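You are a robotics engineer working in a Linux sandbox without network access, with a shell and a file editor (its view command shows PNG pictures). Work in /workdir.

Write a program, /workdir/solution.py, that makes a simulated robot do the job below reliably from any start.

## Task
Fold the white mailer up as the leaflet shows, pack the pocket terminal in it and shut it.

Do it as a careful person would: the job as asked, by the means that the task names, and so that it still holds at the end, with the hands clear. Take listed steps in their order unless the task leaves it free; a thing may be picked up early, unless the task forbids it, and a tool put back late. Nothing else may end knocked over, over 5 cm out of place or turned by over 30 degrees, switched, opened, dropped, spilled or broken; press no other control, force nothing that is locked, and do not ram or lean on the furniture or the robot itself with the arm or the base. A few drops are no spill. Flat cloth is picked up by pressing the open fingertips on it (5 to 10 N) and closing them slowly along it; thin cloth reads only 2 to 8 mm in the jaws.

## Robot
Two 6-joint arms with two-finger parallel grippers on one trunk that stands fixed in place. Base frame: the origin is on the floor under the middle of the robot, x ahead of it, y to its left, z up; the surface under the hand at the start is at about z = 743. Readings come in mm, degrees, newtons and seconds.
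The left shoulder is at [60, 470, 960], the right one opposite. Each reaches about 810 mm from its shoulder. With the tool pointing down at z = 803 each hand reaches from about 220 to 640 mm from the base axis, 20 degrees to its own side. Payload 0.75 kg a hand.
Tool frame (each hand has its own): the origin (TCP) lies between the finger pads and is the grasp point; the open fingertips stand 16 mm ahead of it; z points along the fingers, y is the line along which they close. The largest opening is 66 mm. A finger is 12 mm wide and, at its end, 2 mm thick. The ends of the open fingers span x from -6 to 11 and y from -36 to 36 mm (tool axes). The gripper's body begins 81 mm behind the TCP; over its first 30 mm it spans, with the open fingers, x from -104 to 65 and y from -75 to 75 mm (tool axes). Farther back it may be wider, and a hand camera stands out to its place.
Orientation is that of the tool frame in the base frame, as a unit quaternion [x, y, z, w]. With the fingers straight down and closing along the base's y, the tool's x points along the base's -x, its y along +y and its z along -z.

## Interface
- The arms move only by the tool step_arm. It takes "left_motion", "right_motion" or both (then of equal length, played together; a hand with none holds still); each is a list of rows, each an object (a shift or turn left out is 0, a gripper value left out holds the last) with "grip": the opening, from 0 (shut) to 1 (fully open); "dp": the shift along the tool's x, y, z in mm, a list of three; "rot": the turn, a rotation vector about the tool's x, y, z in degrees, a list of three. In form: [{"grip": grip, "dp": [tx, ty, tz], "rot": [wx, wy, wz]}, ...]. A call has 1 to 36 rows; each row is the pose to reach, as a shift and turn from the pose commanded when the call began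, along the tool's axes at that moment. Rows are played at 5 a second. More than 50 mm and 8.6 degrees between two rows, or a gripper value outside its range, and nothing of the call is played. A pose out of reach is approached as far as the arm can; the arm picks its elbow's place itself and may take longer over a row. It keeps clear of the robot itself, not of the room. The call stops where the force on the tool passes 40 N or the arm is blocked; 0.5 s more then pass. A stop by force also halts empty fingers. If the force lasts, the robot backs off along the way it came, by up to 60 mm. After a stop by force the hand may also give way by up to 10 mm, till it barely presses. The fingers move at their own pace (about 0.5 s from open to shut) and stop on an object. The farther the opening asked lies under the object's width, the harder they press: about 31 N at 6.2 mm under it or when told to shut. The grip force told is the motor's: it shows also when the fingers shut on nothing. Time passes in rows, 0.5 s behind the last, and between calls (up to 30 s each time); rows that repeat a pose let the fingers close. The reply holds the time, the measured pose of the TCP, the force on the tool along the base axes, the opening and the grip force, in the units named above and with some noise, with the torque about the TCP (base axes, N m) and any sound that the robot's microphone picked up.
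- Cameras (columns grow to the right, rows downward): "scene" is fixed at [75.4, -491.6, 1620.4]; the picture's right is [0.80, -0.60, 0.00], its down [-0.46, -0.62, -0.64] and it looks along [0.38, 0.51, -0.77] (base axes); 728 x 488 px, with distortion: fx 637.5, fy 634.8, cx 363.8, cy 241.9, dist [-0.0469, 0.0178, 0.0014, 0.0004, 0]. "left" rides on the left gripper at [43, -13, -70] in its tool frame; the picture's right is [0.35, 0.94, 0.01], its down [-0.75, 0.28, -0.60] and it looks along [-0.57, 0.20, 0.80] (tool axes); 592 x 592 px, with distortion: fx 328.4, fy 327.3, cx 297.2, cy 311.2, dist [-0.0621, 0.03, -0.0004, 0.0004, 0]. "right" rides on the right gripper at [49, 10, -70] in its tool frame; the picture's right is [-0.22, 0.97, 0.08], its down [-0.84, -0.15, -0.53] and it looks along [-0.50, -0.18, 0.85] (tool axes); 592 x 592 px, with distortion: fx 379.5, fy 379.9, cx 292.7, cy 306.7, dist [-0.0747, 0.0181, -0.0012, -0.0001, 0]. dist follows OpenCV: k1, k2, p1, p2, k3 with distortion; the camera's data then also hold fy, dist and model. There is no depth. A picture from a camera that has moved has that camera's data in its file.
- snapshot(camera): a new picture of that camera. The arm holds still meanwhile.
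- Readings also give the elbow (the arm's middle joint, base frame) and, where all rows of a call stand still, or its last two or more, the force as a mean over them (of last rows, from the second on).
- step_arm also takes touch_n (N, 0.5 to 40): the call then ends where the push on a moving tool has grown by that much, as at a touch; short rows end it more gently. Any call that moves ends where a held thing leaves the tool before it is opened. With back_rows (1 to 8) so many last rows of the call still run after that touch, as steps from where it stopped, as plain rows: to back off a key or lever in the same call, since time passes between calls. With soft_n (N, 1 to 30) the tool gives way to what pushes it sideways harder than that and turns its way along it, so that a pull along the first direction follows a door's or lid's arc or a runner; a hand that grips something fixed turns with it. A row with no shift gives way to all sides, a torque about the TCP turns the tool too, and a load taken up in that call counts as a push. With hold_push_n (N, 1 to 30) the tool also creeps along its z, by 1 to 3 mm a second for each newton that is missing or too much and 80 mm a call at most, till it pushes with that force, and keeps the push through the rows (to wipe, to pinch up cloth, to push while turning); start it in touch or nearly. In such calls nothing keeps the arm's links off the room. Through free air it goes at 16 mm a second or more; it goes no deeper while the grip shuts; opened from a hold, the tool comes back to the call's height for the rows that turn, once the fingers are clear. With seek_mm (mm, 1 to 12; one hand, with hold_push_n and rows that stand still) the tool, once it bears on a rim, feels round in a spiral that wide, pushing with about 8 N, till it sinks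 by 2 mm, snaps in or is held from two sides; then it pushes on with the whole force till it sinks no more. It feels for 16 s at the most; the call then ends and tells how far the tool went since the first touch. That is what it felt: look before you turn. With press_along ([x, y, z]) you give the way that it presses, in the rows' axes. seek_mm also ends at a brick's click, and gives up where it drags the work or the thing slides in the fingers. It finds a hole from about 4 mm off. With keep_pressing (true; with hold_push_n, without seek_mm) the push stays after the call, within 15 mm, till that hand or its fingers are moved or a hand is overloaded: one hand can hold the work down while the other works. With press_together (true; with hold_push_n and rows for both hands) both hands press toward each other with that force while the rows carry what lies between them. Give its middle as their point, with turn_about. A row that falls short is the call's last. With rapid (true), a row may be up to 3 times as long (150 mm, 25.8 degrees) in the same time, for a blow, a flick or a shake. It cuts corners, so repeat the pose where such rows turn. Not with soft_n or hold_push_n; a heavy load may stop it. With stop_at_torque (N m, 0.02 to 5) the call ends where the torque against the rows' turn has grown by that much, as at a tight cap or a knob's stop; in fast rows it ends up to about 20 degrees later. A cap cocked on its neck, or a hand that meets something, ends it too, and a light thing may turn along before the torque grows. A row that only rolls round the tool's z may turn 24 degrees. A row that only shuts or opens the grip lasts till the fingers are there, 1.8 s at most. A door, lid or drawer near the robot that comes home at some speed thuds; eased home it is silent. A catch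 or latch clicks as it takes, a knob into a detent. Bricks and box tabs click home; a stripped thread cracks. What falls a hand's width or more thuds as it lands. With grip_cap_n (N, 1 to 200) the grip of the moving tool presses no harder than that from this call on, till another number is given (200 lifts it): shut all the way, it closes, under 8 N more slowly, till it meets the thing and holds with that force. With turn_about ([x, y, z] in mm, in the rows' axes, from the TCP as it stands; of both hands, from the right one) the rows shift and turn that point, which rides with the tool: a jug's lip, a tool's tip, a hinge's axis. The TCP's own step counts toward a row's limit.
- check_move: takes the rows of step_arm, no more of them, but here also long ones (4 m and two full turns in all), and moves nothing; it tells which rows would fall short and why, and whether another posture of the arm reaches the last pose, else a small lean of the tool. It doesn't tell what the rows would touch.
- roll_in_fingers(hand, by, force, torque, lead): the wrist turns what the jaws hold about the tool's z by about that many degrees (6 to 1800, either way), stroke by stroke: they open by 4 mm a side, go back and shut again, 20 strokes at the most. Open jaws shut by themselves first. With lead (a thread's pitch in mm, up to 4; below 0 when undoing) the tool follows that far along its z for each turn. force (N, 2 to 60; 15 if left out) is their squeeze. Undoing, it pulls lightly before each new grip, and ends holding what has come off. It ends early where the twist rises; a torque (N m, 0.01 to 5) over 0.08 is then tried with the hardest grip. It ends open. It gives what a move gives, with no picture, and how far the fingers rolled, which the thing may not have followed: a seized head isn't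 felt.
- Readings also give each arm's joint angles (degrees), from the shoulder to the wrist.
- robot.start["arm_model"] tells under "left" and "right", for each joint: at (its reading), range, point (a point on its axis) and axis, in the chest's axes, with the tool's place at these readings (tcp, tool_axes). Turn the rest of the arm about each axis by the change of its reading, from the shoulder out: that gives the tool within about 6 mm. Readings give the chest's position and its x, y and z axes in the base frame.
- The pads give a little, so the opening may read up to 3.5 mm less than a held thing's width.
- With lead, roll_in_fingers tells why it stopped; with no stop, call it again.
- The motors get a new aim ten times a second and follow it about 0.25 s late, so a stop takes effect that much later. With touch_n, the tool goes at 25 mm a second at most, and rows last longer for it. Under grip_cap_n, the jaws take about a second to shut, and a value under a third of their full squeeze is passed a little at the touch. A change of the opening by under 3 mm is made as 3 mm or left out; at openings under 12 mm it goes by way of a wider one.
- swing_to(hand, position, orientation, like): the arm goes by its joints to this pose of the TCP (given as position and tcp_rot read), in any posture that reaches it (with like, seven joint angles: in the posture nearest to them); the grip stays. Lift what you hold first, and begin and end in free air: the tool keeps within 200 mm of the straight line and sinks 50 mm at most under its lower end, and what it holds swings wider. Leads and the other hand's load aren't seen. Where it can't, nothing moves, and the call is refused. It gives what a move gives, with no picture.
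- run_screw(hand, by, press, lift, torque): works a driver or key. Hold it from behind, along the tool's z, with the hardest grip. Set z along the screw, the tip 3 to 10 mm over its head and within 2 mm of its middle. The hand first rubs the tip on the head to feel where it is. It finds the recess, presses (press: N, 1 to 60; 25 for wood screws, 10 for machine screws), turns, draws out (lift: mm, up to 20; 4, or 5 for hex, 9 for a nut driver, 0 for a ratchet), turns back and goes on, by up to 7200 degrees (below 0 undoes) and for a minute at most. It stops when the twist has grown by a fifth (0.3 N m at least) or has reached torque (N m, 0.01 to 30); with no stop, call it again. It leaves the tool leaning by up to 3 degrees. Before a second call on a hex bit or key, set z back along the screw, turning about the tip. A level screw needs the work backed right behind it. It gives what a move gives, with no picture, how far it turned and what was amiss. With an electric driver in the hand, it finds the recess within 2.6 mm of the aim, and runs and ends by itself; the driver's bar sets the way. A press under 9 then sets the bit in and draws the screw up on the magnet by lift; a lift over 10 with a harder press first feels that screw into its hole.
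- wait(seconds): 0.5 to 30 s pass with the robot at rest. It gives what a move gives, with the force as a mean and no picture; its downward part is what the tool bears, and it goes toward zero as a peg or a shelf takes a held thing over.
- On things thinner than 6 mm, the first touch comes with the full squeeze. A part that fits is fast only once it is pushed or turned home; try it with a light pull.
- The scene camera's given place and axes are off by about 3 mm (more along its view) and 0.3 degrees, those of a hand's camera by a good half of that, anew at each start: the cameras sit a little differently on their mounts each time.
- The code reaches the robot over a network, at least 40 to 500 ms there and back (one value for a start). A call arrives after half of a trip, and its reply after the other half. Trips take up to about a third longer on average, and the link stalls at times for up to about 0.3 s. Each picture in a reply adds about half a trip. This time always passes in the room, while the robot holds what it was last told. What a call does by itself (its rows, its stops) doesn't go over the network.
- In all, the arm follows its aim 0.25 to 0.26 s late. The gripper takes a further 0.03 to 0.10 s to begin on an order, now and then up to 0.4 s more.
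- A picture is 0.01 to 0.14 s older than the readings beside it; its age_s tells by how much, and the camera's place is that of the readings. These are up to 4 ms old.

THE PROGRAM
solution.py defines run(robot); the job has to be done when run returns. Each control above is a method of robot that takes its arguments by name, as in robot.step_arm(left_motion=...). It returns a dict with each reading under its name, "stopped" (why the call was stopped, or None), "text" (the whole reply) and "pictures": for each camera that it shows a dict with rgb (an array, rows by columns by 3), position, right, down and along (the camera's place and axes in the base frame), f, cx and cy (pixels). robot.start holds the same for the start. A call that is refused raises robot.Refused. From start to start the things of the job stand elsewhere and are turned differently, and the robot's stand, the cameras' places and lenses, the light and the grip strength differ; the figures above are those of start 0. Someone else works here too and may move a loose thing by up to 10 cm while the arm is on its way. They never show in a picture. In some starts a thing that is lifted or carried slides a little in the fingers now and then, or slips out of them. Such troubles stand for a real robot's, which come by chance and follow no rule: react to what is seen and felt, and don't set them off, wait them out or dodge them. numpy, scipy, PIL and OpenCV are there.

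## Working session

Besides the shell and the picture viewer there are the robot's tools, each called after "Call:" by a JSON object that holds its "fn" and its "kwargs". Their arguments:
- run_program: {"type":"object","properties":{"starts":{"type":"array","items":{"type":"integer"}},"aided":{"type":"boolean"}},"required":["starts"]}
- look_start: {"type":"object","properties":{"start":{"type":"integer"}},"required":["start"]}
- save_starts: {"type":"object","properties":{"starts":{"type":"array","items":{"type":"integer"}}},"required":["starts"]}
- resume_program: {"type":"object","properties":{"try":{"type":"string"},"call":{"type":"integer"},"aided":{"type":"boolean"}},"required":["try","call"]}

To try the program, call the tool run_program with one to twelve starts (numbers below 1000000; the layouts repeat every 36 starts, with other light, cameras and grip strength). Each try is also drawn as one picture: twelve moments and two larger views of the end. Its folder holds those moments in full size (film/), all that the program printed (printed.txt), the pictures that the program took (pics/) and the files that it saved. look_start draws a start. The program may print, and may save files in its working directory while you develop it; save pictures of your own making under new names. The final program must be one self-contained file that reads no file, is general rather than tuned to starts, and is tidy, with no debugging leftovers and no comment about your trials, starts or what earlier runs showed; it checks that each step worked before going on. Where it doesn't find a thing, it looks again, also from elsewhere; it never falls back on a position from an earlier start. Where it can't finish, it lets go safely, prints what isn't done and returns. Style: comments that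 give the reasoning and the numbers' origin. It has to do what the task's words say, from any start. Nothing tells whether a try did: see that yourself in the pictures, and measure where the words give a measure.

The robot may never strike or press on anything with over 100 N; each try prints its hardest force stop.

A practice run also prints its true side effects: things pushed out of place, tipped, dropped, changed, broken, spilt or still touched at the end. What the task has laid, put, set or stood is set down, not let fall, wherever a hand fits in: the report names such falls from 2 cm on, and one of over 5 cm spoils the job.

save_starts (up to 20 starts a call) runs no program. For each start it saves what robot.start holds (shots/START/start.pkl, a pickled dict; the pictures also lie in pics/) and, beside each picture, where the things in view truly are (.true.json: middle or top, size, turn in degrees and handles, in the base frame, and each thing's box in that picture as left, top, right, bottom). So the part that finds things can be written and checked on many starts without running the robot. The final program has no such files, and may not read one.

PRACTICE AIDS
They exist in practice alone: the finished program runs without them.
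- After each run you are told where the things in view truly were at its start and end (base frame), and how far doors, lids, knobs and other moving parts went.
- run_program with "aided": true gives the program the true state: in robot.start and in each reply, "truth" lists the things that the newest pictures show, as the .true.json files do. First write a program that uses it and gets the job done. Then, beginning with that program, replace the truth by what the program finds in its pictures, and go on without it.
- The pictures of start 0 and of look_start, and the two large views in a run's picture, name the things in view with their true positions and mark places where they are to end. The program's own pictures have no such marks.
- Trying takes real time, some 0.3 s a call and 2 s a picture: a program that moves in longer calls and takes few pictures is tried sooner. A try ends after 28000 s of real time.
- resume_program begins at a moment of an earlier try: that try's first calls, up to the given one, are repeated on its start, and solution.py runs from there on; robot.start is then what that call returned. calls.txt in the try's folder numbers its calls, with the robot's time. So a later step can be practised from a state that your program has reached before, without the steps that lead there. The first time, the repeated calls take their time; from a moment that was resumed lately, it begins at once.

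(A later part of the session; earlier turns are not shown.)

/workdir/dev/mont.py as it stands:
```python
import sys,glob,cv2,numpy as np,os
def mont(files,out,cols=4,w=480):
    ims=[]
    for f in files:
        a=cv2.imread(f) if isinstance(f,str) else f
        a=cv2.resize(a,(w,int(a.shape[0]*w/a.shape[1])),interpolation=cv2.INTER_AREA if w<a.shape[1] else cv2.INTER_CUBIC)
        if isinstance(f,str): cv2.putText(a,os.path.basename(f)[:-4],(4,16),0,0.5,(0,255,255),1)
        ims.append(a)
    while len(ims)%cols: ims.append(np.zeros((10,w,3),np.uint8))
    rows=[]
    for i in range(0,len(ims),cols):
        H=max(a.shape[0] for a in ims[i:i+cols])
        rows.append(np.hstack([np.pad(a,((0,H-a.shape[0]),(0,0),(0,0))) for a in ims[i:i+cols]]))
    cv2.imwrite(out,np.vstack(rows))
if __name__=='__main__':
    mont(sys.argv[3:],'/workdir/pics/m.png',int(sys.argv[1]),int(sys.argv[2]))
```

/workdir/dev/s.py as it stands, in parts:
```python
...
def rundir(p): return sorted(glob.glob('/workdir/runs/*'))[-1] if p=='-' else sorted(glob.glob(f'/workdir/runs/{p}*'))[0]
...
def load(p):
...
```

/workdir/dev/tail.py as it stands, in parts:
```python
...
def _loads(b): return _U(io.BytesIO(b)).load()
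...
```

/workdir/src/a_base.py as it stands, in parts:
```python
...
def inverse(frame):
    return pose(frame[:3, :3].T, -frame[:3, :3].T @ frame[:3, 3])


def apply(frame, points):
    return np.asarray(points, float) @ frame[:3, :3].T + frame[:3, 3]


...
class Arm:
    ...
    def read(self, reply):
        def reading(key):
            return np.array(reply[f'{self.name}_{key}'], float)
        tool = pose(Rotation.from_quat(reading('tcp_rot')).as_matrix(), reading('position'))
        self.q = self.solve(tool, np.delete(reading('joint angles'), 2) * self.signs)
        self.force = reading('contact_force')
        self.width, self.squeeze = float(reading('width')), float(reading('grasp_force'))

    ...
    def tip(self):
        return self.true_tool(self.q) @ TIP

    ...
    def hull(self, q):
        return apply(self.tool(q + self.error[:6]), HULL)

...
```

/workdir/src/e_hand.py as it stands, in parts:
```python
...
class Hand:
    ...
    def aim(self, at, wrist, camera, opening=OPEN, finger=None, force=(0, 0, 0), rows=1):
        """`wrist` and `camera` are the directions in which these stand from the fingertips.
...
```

```bash
cd /workdir && cat src/f_job.py; cd dev; cat tail.py b.py x.py s.py v.py ed.py
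```

```text
# ----------------------------------------------------------------------------------- the job

NOMINAL_TABLE = 740.  # only a first guess; the height is measured on the blank
# Leans and camera sides like those of the work, so that the calibration holds where it is needed.
SURVEY_POSTURES = ((lean(45, -20), TO_FRONT), (lean(40, -10), UP), (lean(20), OUT))
WORK_POSTURES = ((lean(8), TO_FRONT), (lean(50, 35), UP), (lean(15), IN), *SURVEY_POSTURES)
# The hand may lean along the terminal freely, but across it only till a finger nears the table.
GRASP_STYLES = sorted(product((0, 180), (0, 15, 30, 42), (0, -12, 12)),
                      key=lambda style: style[1] + 3 * abs(style[2]))
GRASP_HEIGHT = 14.
LID_UPRIGHT = 5.  # the lid's angle while its wings and flap are folded


class Unfinished(Exception):
    """A step has failed in all its attempts."""


class Job:
    def __init__(self, robot):
        self.rig = Rig(robot)
        self.mailer = Mailer((0, 0, WORK_YAW), NOMINAL_TABLE)  # not seen yet
        self.hands = {side: Hand(side, self) for side in SIDES}
        self.room = self.work_place = self.terminal = None
        self.sightings = []

    def headroom(self, points):
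        """Roughly how near points come to the table, the platform, the mailer or other things."""
        height = points[:, 2] - self.mailer.table
        card = apply(self.mailer.frame, folded(self.mailer.panel_frames(), FACE, FACE_PANEL))
        gaps = [height, np.maximum(points[:, 0] - PLATFORM_FRONT, points[:, 2] - PLATFORM_TOP),
                cdist(points, card).min(1)]
        if self.room:  # the only tall thing nearby is the leaflet, and it leans back by 35 degrees
            gaps.append(self.room.clearance(points) + .7 * height)
        return np.min(gaps)

    def attempt(self, goal, step, attempts=4):
        """Repeat step(attempt) till it reports success; after a setback the hands let go first."""
        for attempt in range(attempts):
            try:
                if step(attempt):
                    return
            except Setback as setback:
                print(f'{goal}: {setback}')
                self.withdraw()
        raise Unfinished(goal)

    def withdraw(self):
        for hand in self.hands.values():
            hand.withdraw()

    # ---- looking

    def overviews(self):
        """Views that together cover the table within reach."""
        for hand in self.hands.values():
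            self.rig.park(hand.arm)
        yield self.rig.picture(self.rig.stand)
        for side, y in product((RIGHT, LEFT), (100, 330)):
            yield self.hands[side].view((440, -side * y), UP, TO_FRONT, 280)

    def calibrate_on_blank(self, postures):
        """Look at the flat blank in several postures, and fit the arms, the blank and the table."""
        mailer, views, sightings = self.mailer, [], []
        for side in (RIGHT, LEFT):
            self.rig.park(self.hands[-side].arm)
            views += [self.hands[side].view(apply(mailer.frame, FACE.mean(0)), *posture)
                      for posture in postures]
        self.rig.park(self.hands[LEFT].arm)
        views.append(self.rig.picture(self.rig.stand))
        for view in views:
            _, place = spot_blank(view, mailer.table, mailer.place[2] + np.arange(-12, 13, 4))
            camera = inverse(planar(*place, mailer.table)) @ view.camera()
            sightings.append(sight_blank(view, camera, rest=len(self.sightings)))
        sightings = list(filter(None, sightings))
        if len(sightings) < len(views) / 2:
            raise Setback('the blank does not show clearly')
        mailer.place, mailer.table = calibrate([*self.rig.arms.values(), self.rig.stand],
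                                               self.sightings + sightings, mailer.table)
        self.sightings += sightings
        return views

    def survey(self, _):
        """Find the blank, the terminal and the bare table, and choose where to fold."""
        mailer, views = self.mailer, list(self.overviews())
        score, mailer.place = max((spot_blank(view, mailer.table) for view in views), key=itemgetter(0))
        if score < .4:
            raise Setback('the blank is not in sight')
        more_views = self.calibrate_on_blank(SURVEY_POSTURES)
        self.find_terminal(views[1:] + more_views)
        self.room = Room(views + more_views, mailer, self.terminal)
        self.work_place = self.room.work_place()
        return True

    def find_terminal(self, views):
        for view in views:
            score, place = spot_terminal(view, self.mailer.table)
            if score > .72:  # other things reach 0.6 at most
                self.terminal = place
                return
        raise Setback('the terminal is not in sight')

    def look(self, expected=None):
        """Measure the mailer's place and folds; `expected` names the folds that may have changed."""
        for _ in range(2):
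            before = self.mailer.place.copy()
            middle = apply(self.mailer.frame, (0, 15, 0))
            views = [hand.view(middle) for hand in self.hands.values()]
            found = track(self.mailer, views + [self.rig.picture(self.rig.stand)], expected or {})
            if found and np.linalg.norm((self.mailer.place - before)[:2]) < 40:
                return
            if not found:
                track(self.mailer, list(self.overviews()), expected or {})
        raise Setback('the mailer does not show clearly')

    # ---- making room

    def choose_grasp(self, routes):
        """The hand and the most upright grasp that can carry the terminal along one of the routes."""
        for style, side in product(GRASP_STYLES, (RIGHT, LEFT)):
            hand = self.hands[side]
            pick = [hand.at_terminal(self.terminal, style, GRASP_HEIGHT, OPEN, back=back)
                    for back in (130, 0)]
            if hand.arm.posture(pick, margin=6) is not None:
                for route in routes(side):
                    aims = pick + [hand.at_terminal(place, style, z, 0) for place, z in route]
                    if hand.arm.posture(aims, margin=6) is not None:
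                        return hand, style, route, aims
        raise Setback('the terminal is out of reach')

    def carry_terminal(self, routes):
        """Pick the terminal up and set it down; routes(side) yields lists of places and heights."""
        self.find_terminal(self.overviews())
        hand, style, route, aims = self.choose_grasp(routes)
        self.rig.park(self.hands[-hand.side].arm)

        def at(place, z, opening, rows=1, back=0.):
            return hand.at_terminal(place, style, z, opening, rows, back)

        def check_grip():
            if abs(hand.arm.width - TERMINAL[1]) > 5:
                raise Setback('the terminal is not in the jaws')

        # The jaws clear the terminal by 4 mm a side, so look again from right above it.
        hand.swing(*aims)
        for back in (90, 60):
            hand.move(at(self.terminal, GRASP_HEIGHT, OPEN, 2, back))
            self.find_terminal([self.rig.picture(hand.arm)])
        hand.move(*[at(self.terminal, GRASP_HEIGHT, OPEN, 3, back) for back in (60, 25, 0)],
                  at(self.terminal, GRASP_HEIGHT, 0, 4))
        check_grip()
        *way, (place, height) = route
        hand.move(at(self.terminal, way[0][1], 0, 3), *[at(*stop, 0, 2) for stop in way])
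        check_grip()
        hand.move(at(place, height + 15, 0, 3), at(place, height - 2, 0, 4), at(place, height, 63, 3),
                  at(place, height + 25, 63, 4), *[at(*stop, OPEN) for stop in way[::-1]],
                  at(way[0][0], 150, OPEN))
        self.terminal = place

    def park_terminal(self, _):
        places = self.room.parking_places(self.terminal, self.mailer, self.work_place)

        def routes(side):  # 35 mm of lift clears the small parts on the table
            own = [place for place in places if place[1] * side < 0]
            return ([(place + (0, 0, turn), GRASP_HEIGHT + lift) for lift in (35, 0)]
                    for place, turn in product(own[:30], (0, 180)))

        if places:
            self.carry_terminal(routes)
            self.find_terminal(self.overviews())
            self.look()
        return not self.room.parking_places(self.terminal, self.mailer, self.work_place)

    def push_blank(self, _):
        if off_line(self.mailer.place) > 12:
            side, push, places = plan_push(self.room, self.mailer.place, self.terminal,
                                           np.array([arm.shoulder for arm in self.rig.arms.values()]))
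            self.rig.park(self.hands[-side].arm)
            self.hands[side].push(push, places)
            self.mailer.place = places[-1]
            self.look()
        return off_line(self.mailer.place) <= 12

    # ---- folding

    def fold(self, goal, moves, angles):
        """Make moves(attempt) till a look shows them done; `angles` maps panels to (usual, least)."""
        def step(attempt):
            if attempt:
                self.look(usual)
            if not (attempt and reached()):
                moves(attempt)
                self.look(usual)
            return reached()

        def reached():
            return all((self.mailer.fold[name] - least) * np.sign(angle) >= 0
                       for name, (angle, least) in angles.items())

        usual = {name: angle for name, (angle, _) in angles.items()}
        self.attempt(goal, step)

    def grip(self, side):
        """The hand that holds the mailer by its front wall, at the work place."""
        hand = self.hands[side]
        hand.grip_front_wall()
        hand.carry_mailer(self.work_place)
        return hand

    def raise_wall(self, end, _):
        worker, holder = self.hands[-end], self.hands[end]
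        holder.hold_floor()
        worker.lift_ear(end)
        worker.raise_wall(end, holder, self.work_place)

    def crease_wall(self, end, attempt):
        self.hands[RIGHT].hold_side_flap()
        # Both walls get to about 145 degrees; behind the back wall the stretched arm gives more.
        self.hands[LEFT].crease_wall(end, {BACK: 160, FRONT: 144}[end] + 5 * attempt)
        self.hands[RIGHT].lift_off()

    def fold_ears(self, side, attempt):
        self.hands[-side].hold_side_flap()
        for end in (BACK, FRONT):
            if self.mailer.fold['ear', side, end] < 75:
                self.hands[side].fold_ear(end, 150 + 5 * attempt)
        self.hands[-side].lift_off()

    def raise_side(self, side, _):
        holder = self.grip(-side)
        self.hands[side].raise_side(holder)
        holder.release_front_wall()

    def lock_side(self, side, _):
        holder = self.grip(-side)
        if self.mailer.fold['wall', BACK] < 85:  # else its ear's corner stands above the side wall
            self.hands[side].right_back_wall()
        self.hands[side].roll_side()
        holder.release_front_wall()

    def open_lid(self, attempt):
        holder = self.grip(RIGHT)
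        self.hands[LEFT].bend_lid_back(-65 - 5 * attempt)
        holder.release_front_wall()

    def pack(self, _):
        def routes(side):  # in from the side and in front of the lid, 25 mm above the walls
            stops = ((230 * side, -45, 95), (0, -45, 95), (0, 0, 85), (0, 0, GRASP_HEIGHT + CARD))
            return ([(place_of(self.mailer.frame @ planar(x, y, turn)), z) for x, y, z in stops]
                    for turn in (0, 180))

        self.carry_terminal(routes)
        self.look()
        return True

    def fold_flap(self, attempt):
        self.hands[LEFT].pinch_lid(LID_UPRIGHT)
        # A flap folded further would no longer press on the front wall, which keeps the lid shut.
        self.hands[RIGHT].fold_flap(LID_UPRIGHT, 115 + 5 * attempt)
        self.hands[LEFT].release_lid(LID_UPRIGHT)

    def fold_wings(self, _):
        """One hand holds the lid for the first wing; the other, on that wing, for the second."""
        side = LEFT if self.mailer.fold['wing', LEFT] > 45 else RIGHT
        first, second = self.hands[side], self.hands[-side]
        second.pinch_lid(LID_UPRIGHT)
        first.fold_wing(LID_UPRIGHT)
        second.release_lid(LID_UPRIGHT)
        second.fold_wing(LID_UPRIGHT)
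        second.release_wing(LID_UPRIGHT)
        first.release_wing(LID_UPRIGHT)

    def shut(self, _):
        self.hands[LEFT].back_up()
        self.hands[RIGHT].tuck_in()
        self.hands[LEFT].leave_back()

    def do(self):
        self.attempt('finding the mailer and the terminal', self.survey)
        self.attempt('putting the terminal aside', self.park_terminal)
        self.attempt('bringing the blank between the hands', self.push_blank, 14)
        self.attempt('measuring the blank', lambda _: self.calibrate_on_blank(WORK_POSTURES))
        for end in (BACK, FRONT):
            self.fold('raising the long walls', partial(self.raise_wall, end), {('wall', end): (55, 35)})
        for end, least in ((BACK, 83), (FRONT, 78)):
            self.fold('standing the long walls upright', partial(self.crease_wall, end),
                      {('wall', end): (86, least)})
        for side in SIDES:
            self.fold('folding the ears in', partial(self.fold_ears, side),
                      {('ear', side, end): (86, 70) for end in (BACK, FRONT)})
        for side in SIDES:
            self.fold('raising the side walls', partial(self.raise_side, side),
                      {('outer', side): (44, 33)})
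        for side in (RIGHT, LEFT):
            self.fold('locking the side walls', partial(self.lock_side, side),
                      {('outer', side): (90, 83), ('top', side): (90, 45), ('inner', side): (90, 45)})
        self.fold('making way for the terminal', self.open_lid, {'lid': (-28, -21)})
        self.attempt('packing the terminal', self.pack)
        self.fold('folding the tuck flap', self.fold_flap, {'flap': (58, 42)})
        self.fold('folding the wings in', self.fold_wings, {('wing', side): (97, 80) for side in SIDES})
        self.fold('lowering the lid', lambda _: self.hands[LEFT].crease_lid(), {'lid': (46, 35)})
        self.fold('shutting the lid', self.shut, {'lid': (90, 87), 'flap': (90, 70)})


def run(robot):
    job = Job(robot)
    try:
        job.do()
        print('Done: the terminal is in the folded mailer, and its lid is shut.')
    except Unfinished as goal:
        print(f'Not done: {goal}, and all that comes after it.')

# ================================================================= dev tail
import pickle, io, time, traceback
np.set_printoptions(precision=1, suppress=True, linewidth=200)
class _P(pickle.Pickler):
    def persistent_id(s,o):
        if isinstance(o,type) and globals().get(o.__name__) is o and o.__module__==Job.__module__: return o.__name__
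        if isinstance(o,View): return 'None'
        if o is _ROBOT[0] and o is not None: return 'ROBOT'
class _U(pickle.Unpickler):
    def persistent_load(s,k): return None if k=='None' else _ROBOT[0] if k=='ROBOT' else globals()[k]
_ROBOT=[None];LOG=[];J=[None];TRUTH={}
def _dumps(o): f=io.BytesIO();_P(f).dump(o);return f.getvalue()
def _loads(b): return _U(io.BytesIO(b)).load()
_call=Rig.call
def _logged(self,control,**a):
    r=_call(self,control,**a);k=dict(r)
    k['pictures']={c:{**p,'rgb':cv2.imencode('.jpg',np.asarray(p['rgb']),[cv2.IMWRITE_JPEG_QUALITY,96,cv2.IMWRITE_JPEG_SAMPLING_FACTOR,cv2.IMWRITE_JPEG_SAMPLING_FACTOR_444])[1]} for c,p in r.get('pictures',{}).items()}
    if k['pictures']:
        for t in r.get('truth',[]): TRUTH[t['name'].replace('white mailer ','')]=dict(t,n=len(LOG))
    LOG.append(dict(control=control,r=k,state=_dumps(J[0]),where=[f.name for f in traceback.extract_stack()[-9:-1]]))
    extra=[l for l in r['text'].split('\n') if not l.startswith(('time_s','left_','right_','chest','taken','stops so far','stopped in','left joints','right joints'))]
    if extra: print('  !!',len(LOG),extra)
    return r
Rig.call=_logged
def tname(n):
    S={-1:'left',1:'right'};E={-1:'front',1:'back'}
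    if n=='lid': return 'lid'
    if n=='flap': return 'tuck flap'
    return {'wall':lambda:E[n[1]]+' wall','outer':lambda:S[n[1]]+' outer wall','top':lambda:S[n[1]]+' wall top','inner':lambda:S[n[1]]+' inner wall','wing':lambda:S[n[1]]+' lid wing','ear':lambda:S[n[1]]+' '+E[n[2]]+' ear'}[n[0]]()
def abbr(n): return ''.join(w[0] for w in tname(n).split()).upper()
def folds(f): return ' '.join(f'{abbr(n)}={a:.0f}' for n,a in f.items() if abs(a)>1.5)
def true_folds(T=TRUTH): return {n:T[tname(n)]['now'] for n in NAMES[1:] if tname(n) in T}
def true_place(T=TRUTH):
    m=T['white mailer'];return vec(*m['centre'][:2],m['yaw'])
OFFSET=[None]
_track=globals().get('track')
def track(m,views,expected):
    "real tracker, compared with the truth; the truth takes over where AID is set"
    ok=_track(m,views,expected) if _track else True
    if 'white mailer' not in TRUTH: print(len(LOG),'look',ok,m.place,folds(m.fold));return ok
    j=J[0];n0=[i for i,l in enumerate(LOG) if l['r']['pictures']][-len(views)]
    T={k:v for k,v in TRUTH.items() if v['n']>=n0};tf=true_folds(T)
    if 'white mailer' not in T: print('no truth');return ok
    p=fine_place(T)+getattr(j,'offset',0)
    bad={n:a for n,a in tf.items() if abs(a-m.fold[n])>5}
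    print(len(LOG),'T',p,'^%d'%T['white mailer']['tilt'],' '.join(f'{abbr(n)}={a:.0f}' for n,a in tf.items() if abs(a-LAST.get(n,0))>2.5),
          ('| d %s %s %s'%(m.place-p,' '.join(f'{abbr(n)}~{m.fold[n]:.0f}' for n in bad),'' if ok else 'LOST') if _track else ''))
    LAST.update({n:a for n,a in tf.items() if abs(a-LAST.get(n,0))>2.5})
    if AID: m.place=p;m.fold.update(tf);return True
    return ok
LAST={};AID=False
def fine_place(T):
    p=true_place(T);Y=[p[2]]
    for n,d in(('left outer wall',-90),('back wall',0)):
        if n in T: a=T[n]['axis'];Y.append(wrap(atan2(a[1],a[0])+d))
    return vec(*p[:2],np.mean(Y))
_cal=Job.calibrate_on_blank
def _calib(j,postures):
    v=_cal(j,postures)
    if 'white mailer' in TRUTH: j.offset=(j.mailer.place-fine_place(TRUTH))*[1,1,0];print(len(LOG),'cal',j.mailer.place,j.offset[:2],'%.1f'%(j.mailer.table-TRUTH['white mailer']['foot_top_z'][0]),len(j.sightings))
    return v
Job.calibrate_on_blank=_calib
def sh(j,s,tag=''):
    a=j.rig.arms[s];B=inverse(j.mailer.frame)
    print(len(LOG),tag,a.name[0],'aim',(B@a.aim.pose)[:3,3],'err',(B@a.tip())[:3,3]-(B@a.aim.pose)[:3,3],'F',np.round(B[:3,:3]@a.force),'w',a.width)
def tr(j,*cams,tag=''):
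    n0=len(LOG)
    for c in cams or ('scene',): j.rig.call('snapshot',camera={-1:'left',1:'right'}.get(c,c))
    p=true_place();m=TRUTH['white mailer']
    print(len(LOG),' t',tag,apply(inverse(j.mailer.frame),m['centre']+getattr(j,'offset',0)),'%.0f'%wrap(p[2]-j.mailer.place[2]),'tilt',m['tilt'],' '.join(f'{abbr(n)}={a:.0f}'+'?'*(TRUTH[tname(n)]['n']<n0) for n,a in true_folds().items() if abs(a)>1.5))
def run(robot):
    _ROBOT[0]=robot;t0=time.process_time()
    J[0]=j=_loads(STATE) if 'STATE' in globals() else Job(robot)
    for t in robot.start.get('truth',[]): TRUTH[t['name'].replace('white mailer ','')]=dict(t,n=-1)
    try: main(j)
    except Unfinished as e: print(len(LOG),'UNFINISHED',e)
    except Exception: print(traceback.format_exc()[-700:])
    finally: pickle.dump(LOG,open('log.pkl','wb'));print('cpu %.0f'%(time.process_time()-t0))
def steps(j,first=0,last=99):
    "run the numbered top-level steps of Job.do"
    att=Job.attempt;k=[-1]
    def attempt(self,goal,step,*a):
        k[0]+=1;self.stage=k[0]
        if first<=k[0]<=last:
            Job.attempt=att
            try: att(self,goal,step,*a)
            finally: Job.attempt=attempt
    Job.attempt=attempt;j.do();Job.attempt=att
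# b.py exp [try-prefix log-number]: build solution.py = src + dev tail + experiment;  b.py final: src only
import sys,glob,pickle
s=''.join(open(f).read() for f in sorted(glob.glob('/workdir/src/*.py')))
if sys.argv[1]!='final': s+=open('/workdir/dev/tail.py').read()+''.join(open(f'/workdir/dev/{e}.py').read() for e in sys.argv[1].split('+'))
if len(sys.argv)>2:
    d=sorted(glob.glob(f'/workdir/runs/{sys.argv[2]}*'))[0];log=pickle.load(open(d+'/log.pkl','rb'));k=int(sys.argv[3]) or len(log)
    last=int(open(d+'/calls.txt').read().strip().split('\n')[-1].split()[0])
    s+=f'\nSTATE={log[k-1]["state"]!r}\n';print(d,'call',k+last-len(log))
open('/workdir/solution.py','w').write(s);compile(s,'s','exec')
AID=True
def main(j): steps(j)
# load the real source as a namespace + helpers for offline work
import glob,pickle,json,sys,os,time
exec(''.join(open(f).read() for f in sorted(glob.glob('/workdir/src/*.py'))))
sys.path.insert(0,'/workdir/dev')
from mont import mont
np.set_printoptions(precision=1, suppress=True, linewidth=200)
def start(s): return pickle.load(open(f'/workdir/shots/{s}/start.pkl','rb'))
def truth(s):
    T={}
    for c in ['scene','left','right']:
        for t in json.load(open(f'/workdir/shots/{s}/pics/000_{c}.true.json'))['things']: T[t['name'].replace('white mailer ','')]=t
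    return T
def show(ims,cols=3,w=480):
    if os.path.exists('/workdir/pics/m.png'): os.remove('/workdir/pics/m.png')
    mont(ims,'/workdir/pics/m.png',cols,w)
def rundir(p): return sorted(glob.glob('/workdir/runs/*'))[-1] if p=='-' else sorted(glob.glob(f'/workdir/runs/{p}*'))[0]
import io,traceback
exec(open('/workdir/dev/tail.py').read().split('OFFSET=')[0])
def load(p):
    "views of a run: list of (log number, View, truth dict, job state at that time)"
    log=pickle.load(open(rundir(p)+'/log.pkl','rb'));out=[]
    for i,l in enumerate(log):
        for c,pic in l['r'].get('pictures',{}).items():
            j=_loads(l['state']);arm={'left':j.rig.arms[-1],'right':j.rig.arms[1],'scene':getattr(j.rig,'stand',None) or Stand()}[c]
            out.append((i+1,lambda pic=pic,arm=arm:View({**pic,'rgb':cv2.imdecode(pic['rgb'],1)},arm),{t['name'].replace('white mailer ',''):t for t in l['r'].get('truth',[])},j,l['where']))
    return out
# v.py run cols width [lognumbers | camera name]  -> pics/m.png from the log's pictures
import sys,glob,pickle,cv2,os,numpy as np
sys.path.insert(0,'/workdir/dev')
from mont import mont
if os.path.exists('/workdir/pics/m.png'): os.remove('/workdir/pics/m.png')
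d=sorted(glob.glob('/workdir/runs/*'))[-1] if sys.argv[1]=='-' else sorted(glob.glob(f'/workdir/runs/{sys.argv[1]}*'))[0]
log=pickle.load(open(d+'/log.pkl','rb'));ims=[];sel=sys.argv[4:]
def want(i): return any(x==str(i) or ('-' in x and int(x.split('-')[0])<=i<=int(x.split('-')[1])) for x in sel if x[0].isdigit()) or not any(x[0].isdigit() for x in sel)
cams=[x for x in sel if not x[0].isdigit()]
for i,l in enumerate(log):
    for c,p in l['r'].get('pictures',{}).items():
        if want(i+1) and (not cams or c in cams):
            a=p['rgb']; a=cv2.imdecode(a,1) if a.ndim<3 else a
            a=a[...,::-1].copy();cv2.putText(a,f"{i+1} {c}",(4,28),0,1,(0,255,255),2);ims.append(a)
print(d,len(ims));mont(ims,'/workdir/pics/m.png',int(sys.argv[2]),int(sys.argv[3]))
def sub(p,*pairs):
    import glob
    p=p if '/' in p else glob.glob(f'/workdir/src/{p}*')[0];s=open(p).read()
    for a,b in pairs:
        if isinstance(a,tuple):
            assert s.count(a[0])==1,(a,s.count(a[0]));i=s.index(a[0]);k=s.index(a[1],i+1) if a[1] else len(s);s=s[:i]+b+s[k:]
        else:
            assert s.count(a)==1,(a,s.count(a));s=s.replace(a,b)
    open(p,'w').write(s)
```

```bash
cd /workdir && ls runs | tail -8; cat runs/047_start24/printed.txt | cut -c1-220; cat runs/047_start1/printed.txt | cut -c1-200; cd dev; python v.py 047_start1 4 400 1-60 right
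```

```text
044_start0
045_start0
046_start1
046_start13
046_start24
046_start32
047_start1
047_start24
27 cal [ 324.5   49.9 -129.4] [ 4.5 -5.1] 0.9 7
43 T [ 324.5   49.9 -129. ] ^0  
51 T [262.5  43.9 -99.8] ^0  
59 T [263.5  60.9 -89.6] ^0  
87 cal [262.8  64.8 -89.7] [ 3.8 -1.2] 0.8 20
raising the long walls: the left arm was stopped: stopped in row 10 (left hand): the force on the tool passed its limit at 40 N (the readings are from after the stop); the commanded pose is now the measured one
107 T [262.8  65.8 -89.6] ^0 LBE=12 
raising the long walls: the left arm was stopped: stopped in row 9 (left hand): the force on the tool passed its limit at 40 N (the readings are from after the stop); the commanded pose is now the measured one
127 T [262.8  65.8 -89.6] ^0 LBE=28 
143 T [354.8  53.8 -87.9] ^0 LBE=17 
146 T [354.8  53.8 -87.9] ^0  
161 T [350.8  55.8 -87.1] ^0  
161 UNFINISHED raising the long walls
cpu 11
27 cal [399.  313.7 -84. ] [2.  3.7] 1.6 7
putting the terminal aside: the terminal is not in sight
putting the terminal aside: the terminal is not in sight
putting the terminal aside: the terminal is not in sight
putting the terminal aside: the terminal is not in sight
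46 UNFINISHED putting the terminal aside
cpu 7
/workdir/runs/047_start1 9
```

View /workdir/pics/m.png

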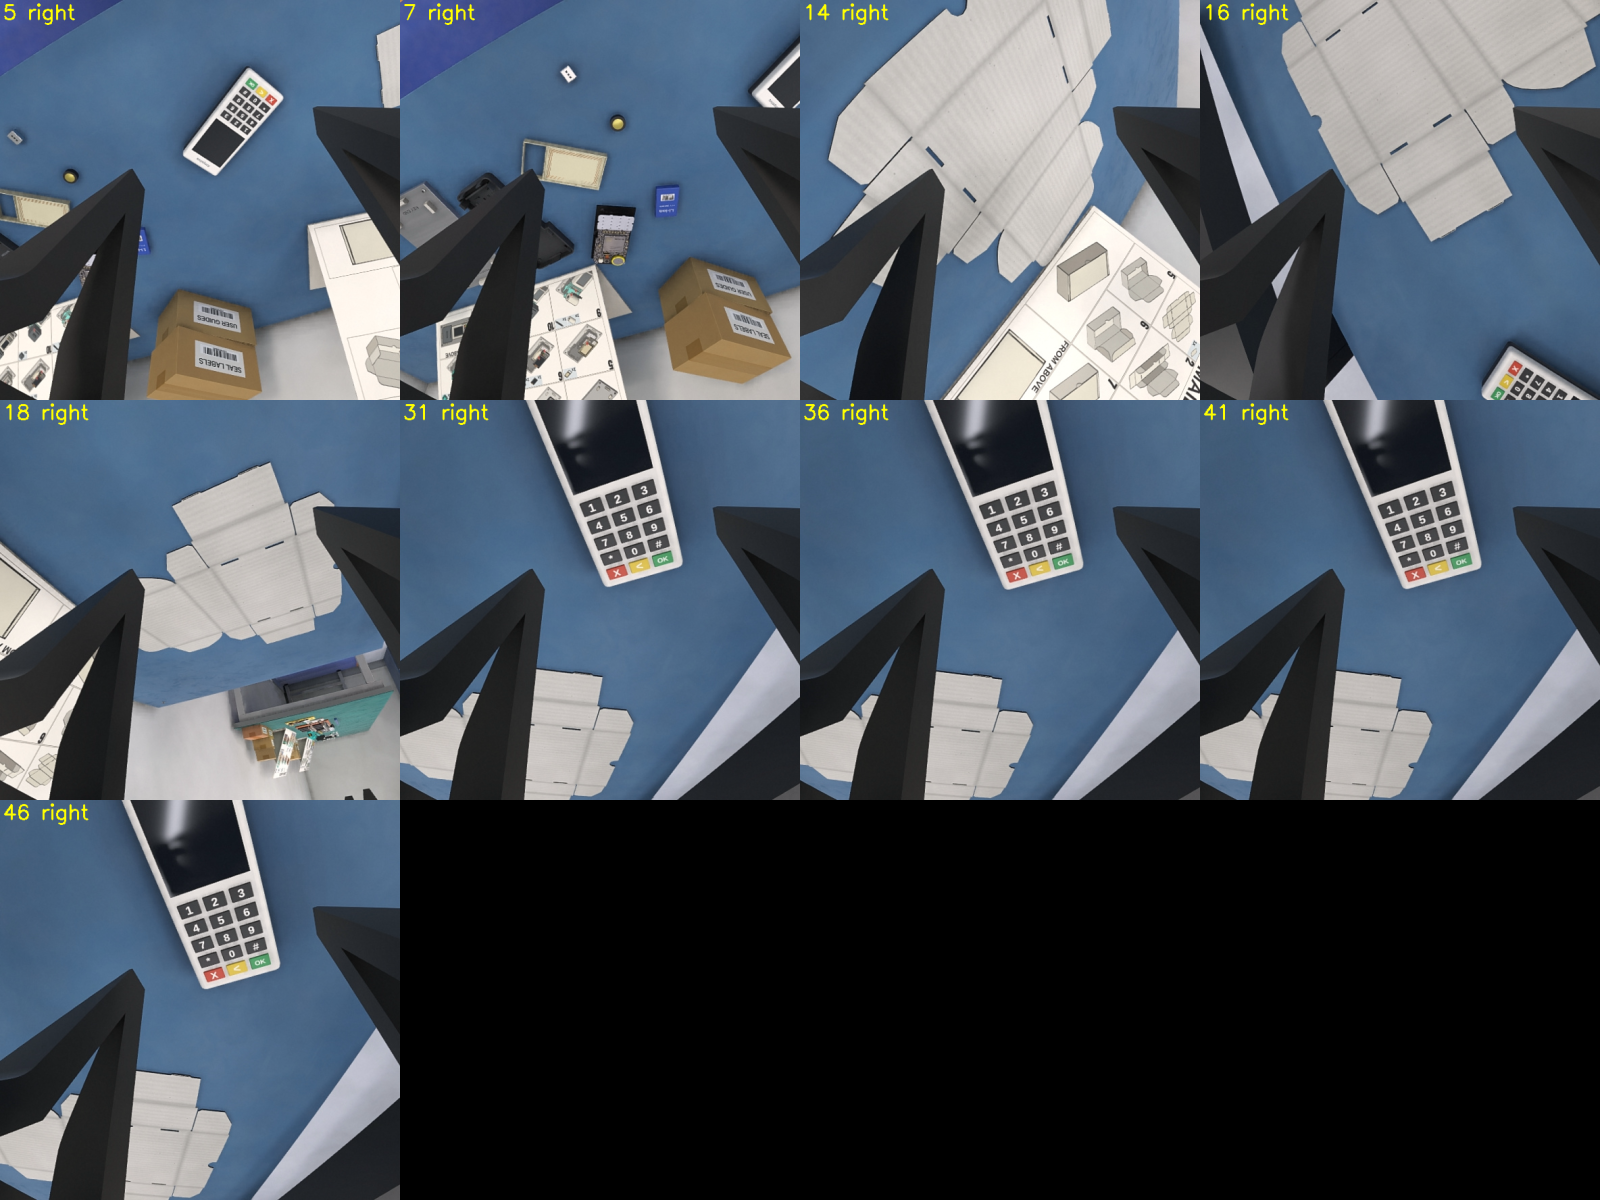

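```bash
cd /workdir/dev && cat > t1.py <<'E'
exec(open('s.py').read())
log=pickle.load(open(rundir('047_start24')+'/log.pkl','rb'))
for i in range(87,143):
    l=log[i]
    if l['control']=='snapshot': continue
    j=_loads(l['state']);B=inverse(j.mailer.frame);a=j.rig.arms[-1];b=j.rig.arms[1]
    print(i+1,l['control'],[w for w in l['where'] if w not in('move','call','turn_joints','step','attempt')][-2:],'aim',(B@a.aim.pose)[:3,3],'tip',(B@a.tip())[:3,3],'F',np.round(B[:3,:3]@a.force),'R',(B@b.tip())[:3,3],np.round(B[:3,:3]@b.force),l['r']['stopped'] and 'STOP')
    if l['r']['stopped']:
        print('   hull',apply(B,a.hull(a.q))[:2], 'minz',apply(B,a.hull(a.q))[2:,2].min(), 'q',a.q, 'minx',a.hull(a.q)[:,0].min())
E
python t1.py
```

```text
88 swing_to ['perform', 'swing'] aim [-349.4  216.3  317.6] tip [-352.4  211.2  317.7] F [-1.  1. -1.] R [170.5   7.2 110.7] [-0. -1.  1.] None
89 step_arm ['hold_down', 'perform'] aim [-349.4  216.3  317.6] tip [-352.4  211.3  317.7] F [-0.  0. -1.] R [33.   6.8  4.7] [ 7. -3. 27.] None
90 swing_to ['perform', 'swing'] aim [-349.4  216.3  317.6] tip [-159.4   74.6  121.4] F [-0.  1.  1.] R [33.   6.8  4.7] [ 6. -3. 26.] None
91 step_arm ['lift_ear', 'perform'] aim [-157.2   76.   113.4] tip [-158.    74.8  112.7] F [ 2.  2. -1.] R [32.9  6.9  4.7] [ 7. -2. 25.] None
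92 swing_to ['raise_wall', 'swing'] aim [-157.2   76.   113.4] tip [-169.4   77.1  102.6] F [ 1.  0. -0.] R [32.8  6.9  4.7] [ 7. -2. 24.] None
93 step_arm ['raise_wall', 'raise_wall'] aim [-80.   75.   33.9] tip [-110.8   92.4   26.6] F [ 2.  0. -0.] R [32.8  6.8  4.8] [ 3. -1.  6.] STOP
   hull [[ -88.2   93.3   53. ]
 [-133.2   91.7   -0.6]] minz 17.072513524789997 q [ -24.1   30.6  126.8   86.7  -42.5 -121.1] minx 289.6867268433592
94 step_arm ['withdraw', 'withdraw'] aim [-110.8   92.4   26.6] tip [-111.6   93.9   28. ] F [ 1.  2. -2.] R [32.8  6.8  4.8] [ 3. -1.  6.] None
95 step_arm ['withdraw', 'withdraw'] aim [-156.6   91.2   80.3] tip [-160.5   94.8   84. ] F [ 1.  2. -1.] R [32.8  6.8  4.8] [ 2. -0.  6.] None
96 step_arm ['withdraw', 'withdraw'] aim [-206.6   91.2  130.3] tip [-210.3   94.4  134.3] F [ 1.  1. -0.] R [32.8  6.8  4.8] [ 3. -1.  5.] None
97 step_arm ['withdraw', 'withdraw'] aim [-276.6   91.2  170.3] tip [-280.8   92.8  175. ] F [-0.  1. -1.] R [32.8  6.8  4.8] [4. 0. 6.] None
98 step_arm ['withdraw', 'withdraw'] aim [-276.6   91.2  170.3] tip [-280.8   92.3  175.2] F [ 1.  0. -1.] R [22.5 11.9 17.9] [-1. -0. -2.] None
99 step_arm ['withdraw', 'withdraw'] aim [-276.6   91.2  170.3] tip [-280.8   92.3  175.2] F [ 1.  0. -2.] R [ 39.7  16.9 103.3] [-4.  2. -1.] None
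100 step_arm ['withdraw', 'withdraw'] aim [-276.6   91.2  170.3] tip [-280.8   92.3  175.2] F [ 1.  1. -2.] R [ 93.5  16.7 152.6] [-3.  1. -0.] None
101 step_arm ['withdraw', 'withdraw'] aim [-276.6   91.2  170.3] tip [-280.8   92.3  175.2] F [ 0.  1. -1.] R [166.7  14.  190. ] [-2.  1. -1.] None
102 swing_to ['view', 'swing'] aim [-276.6   91.2  170.3] tip [-154.6   11.2  168.5] F [ 0.  1. -2.] R [167.3  13.1 189.3] [-2.  2. -1.] None
104 swing_to ['view', 'swing'] aim [-153.9   10.4  167.4] tip [-154.5   11.1  168.6] F [-0. -0. -2.] R [156.8  22.4 165.8] [ 2. -1.  0.] None
105 step_arm ['look', 'view'] aim [-153.9   10.4  167.4] tip [-154.4   11.1  168.6] F [-0.  1. -2.] R [156.3  23.1 166.6] [ 1. -0. -1.] None
108 swing_to ['perform', 'swing'] aim [-152.9   10.6  167.4] tip [-153.4   11.3  168.6] F [ 0.  0. -1.] R [171.9  10.9 111.6] [ 0. -0.  1.] None
109 step_arm ['hold_down', 'perform'] aim [-152.9   10.6  167.4] tip [-153.4   11.3  168.6] F [ 0. -0. -1.] R [33.2  5.8  4.8] [ 6. -2. 22.] None
110 swing_to ['perform', 'swing'] aim [-152.9   10.6  167.4] tip [-158.    75.4  122.4] F [-1. -2. -0.] R [33.2  5.9  4.8] [ 6. -2. 24.] None
111 step_arm ['lift_ear', 'perform'] aim [-157.2   76.   113.4] tip [-156.2   76.3  111.8] F [ 3.  1. -1.] R [33.2  5.9  4.8] [ 6. -1. 24.] None
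112 swing_to ['raise_wall', 'swing'] aim [-157.2   76.   113.4] tip [-169.2   77.4  102.9] F [1. 1. 0.] R [33.2  5.9  4.8] [ 5. -2. 24.] None
113 step_arm ['raise_wall', 'raise_wall'] aim [-80.   75.   33.9] tip [-120.2   88.6   26.4] F [2. 1. 1.] R [33.1  5.9  4.8] [3. 0. 6.] STOP
   hull [[ -97.4   89.7   52.7]
 [-142.7   87.8   -0.6]] minz 17.162738829407772 q [ -22.7   29.9  128.4   87.3  -43.  -120.3] minx 285.7105515998728
114 step_arm ['withdraw', 'withdraw'] aim [-120.2   88.6   26.4] tip [-121.2   87.3   26.6] F [ 1.  0. -2.] R [33.1  5.9  4.8] [ 3. -1.  5.] None
115 step_arm ['withdraw', 'withdraw'] aim [-165.9   87.6   80.3] tip [-167.8   89.6   84.4] F [-0.  1. -2.] R [33.1  5.9  4.8] [ 2. -1.  5.] None
116 step_arm ['withdraw', 'withdraw'] aim [-215.9   87.6  130.3] tip [-218.7   89.3  134.5] F [-0.  1. -2.] R [33.1  5.9  4.8] [3. 0. 4.] None
117 step_arm ['withdraw', 'withdraw'] aim [-285.9   87.6  170.3] tip [-289.5   89.5  174.8] F [ 1. -0. -1.] R [33.1  5.9  4.8] [ 2. -0.  6.] None
118 step_arm ['withdraw', 'withdraw'] aim [-285.9   87.6  170.3] tip [-289.6   89.3  175.8] F [ 0. -1. -2.] R [23.4 10.5 17.6] [-0.  0. -1.] None
119 step_arm ['withdraw', 'withdraw'] aim [-285.9   87.6  170.3] tip [-289.6   89.3  175.8] F [ 1. -1. -2.] R [ 40.9  15.8 104.3] [-3.  1. -2.] None
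120 step_arm ['withdraw', 'withdraw'] aim [-285.9   87.6  170.3] tip [-289.6   89.3  175.8] F [ 0. -1. -1.] R [ 96.   14.4 152.2] [-3.  2. -1.] None
121 step_arm ['withdraw', 'withdraw'] aim [-285.9   87.6  170.3] tip [-289.6   89.3  175.8] F [ 1.  0. -2.] R [166.4  13.5 189.8] [-3.  1. -0.] None
122 swing_to ['view', 'swing'] aim [-285.9   87.6  170.3] tip [-154.5   11.3  168.7] F [-0.  0. -2.] R [166.8  13.  189.5] [-1.  1. -0.] None
124 swing_to ['view', 'swing'] aim [-153.9   10.7  167.4] tip [-154.4   11.3  168.8] F [ 1. -0. -1.] R [157.1  22.  166.4] [ 2. -2. -1.] None
125 step_arm ['look', 'view'] aim [-153.9   10.7  167.4] tip [-154.4   11.3  168.8] F [ 1. -0. -1.] R [156.7  22.8 166. ] [ 3. -3.  0.] None
128 swing_to ['perform', 'swing'] aim [-153.9   10.7  167.4] tip [-154.4   11.3  168.9] F [ 0. -0. -2.] R [172.4  11.9 111.5] [0. 0. 1.] None
129 step_arm ['hold_down', 'perform'] aim [-153.9   10.7  167.4] tip [-154.4   11.3  168.9] F [-0.  1. -2.] R [32.3  6.5  4.8] [ 5. -0. 22.] None
130 swing_to ['perform', 'swing'] aim [-153.9   10.7  167.4] tip [-157.9   74.6  122.3] F [-2. -2.  0.] R [32.3  6.5  4.8] [ 4. -2. 22.] None
131 step_arm ['lift_ear', 'perform'] aim [-157.2   76.   113.4] tip [-157.4   75.2  111.1] F [ 2.  1. -1.] R [32.3  6.6  4.8] [ 5. -1. 23.] None
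132 swing_to ['raise_wall', 'swing'] aim [-157.2   76.   113.4] tip [-169.2   77.7  103.6] F [1. 0. 1.] R [32.2  6.6  4.8] [ 5. -2. 22.] None
133 step_arm ['raise_wall', 'raise_wall'] aim [-80.   75.   33.9] tip [-82.8  74.6  33.9] F [-4. -3.  8.] R [31.3  5.4  4.8] [ 2. -2. 21.] None
134 step_arm ['raise_wall', 'lift_off'] aim [-80.   75.   33.9] tip [-82.6  74.8  33.8] F [-3. -3.  9.] R [190.2   8.2 112. ] [-2.  1. -1.] None
135 step_arm ['raise_wall', 'raise_wall'] aim [-80.   71.5  35.7] tip [-80.   72.5  36.6] F [-0. -2.  6.] R [191.1   7.2 112.3] [-2.  1. -1.] None
136 step_arm ['raise_wall', 'carry_mailer'] aim [-70.5 164.3  35.7] tip [-70.1 164.4  36.7] F [-1. -3.  5.] R [191.1   7.2 112.3] [-2.  1. -1.] None
137 step_arm ['raise_wall', 'raise_wall'] aim [-210.    71.5  115.7] tip [-210.7   70.4  115.5] F [ 1.  2. -1.] R [177.1 -92.9 112.3] [-3.  1. -0.] None
138 swing_to ['view', 'swing'] aim [-210.    71.5  115.7] tip [-155.3   14.   165.4] F [ 2.  3. -1.] R [177.1 -92.9 112.3] [-2.  1. -1.] None
140 swing_to ['view', 'swing'] aim [-153.9   15.   167.4] tip [-155.4   13.5  166.4] F [ 1.  2. -0.] R [155.7  15.  165.8] [ 2. -2.  0.] None
141 step_arm ['look', 'view'] aim [-153.9   15.   167.4] tip [-155.4   13.5  166.4] F [ 1.  1. -1.] R [155.5  16.  166.3] [ 1. -2.  1.] None
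```

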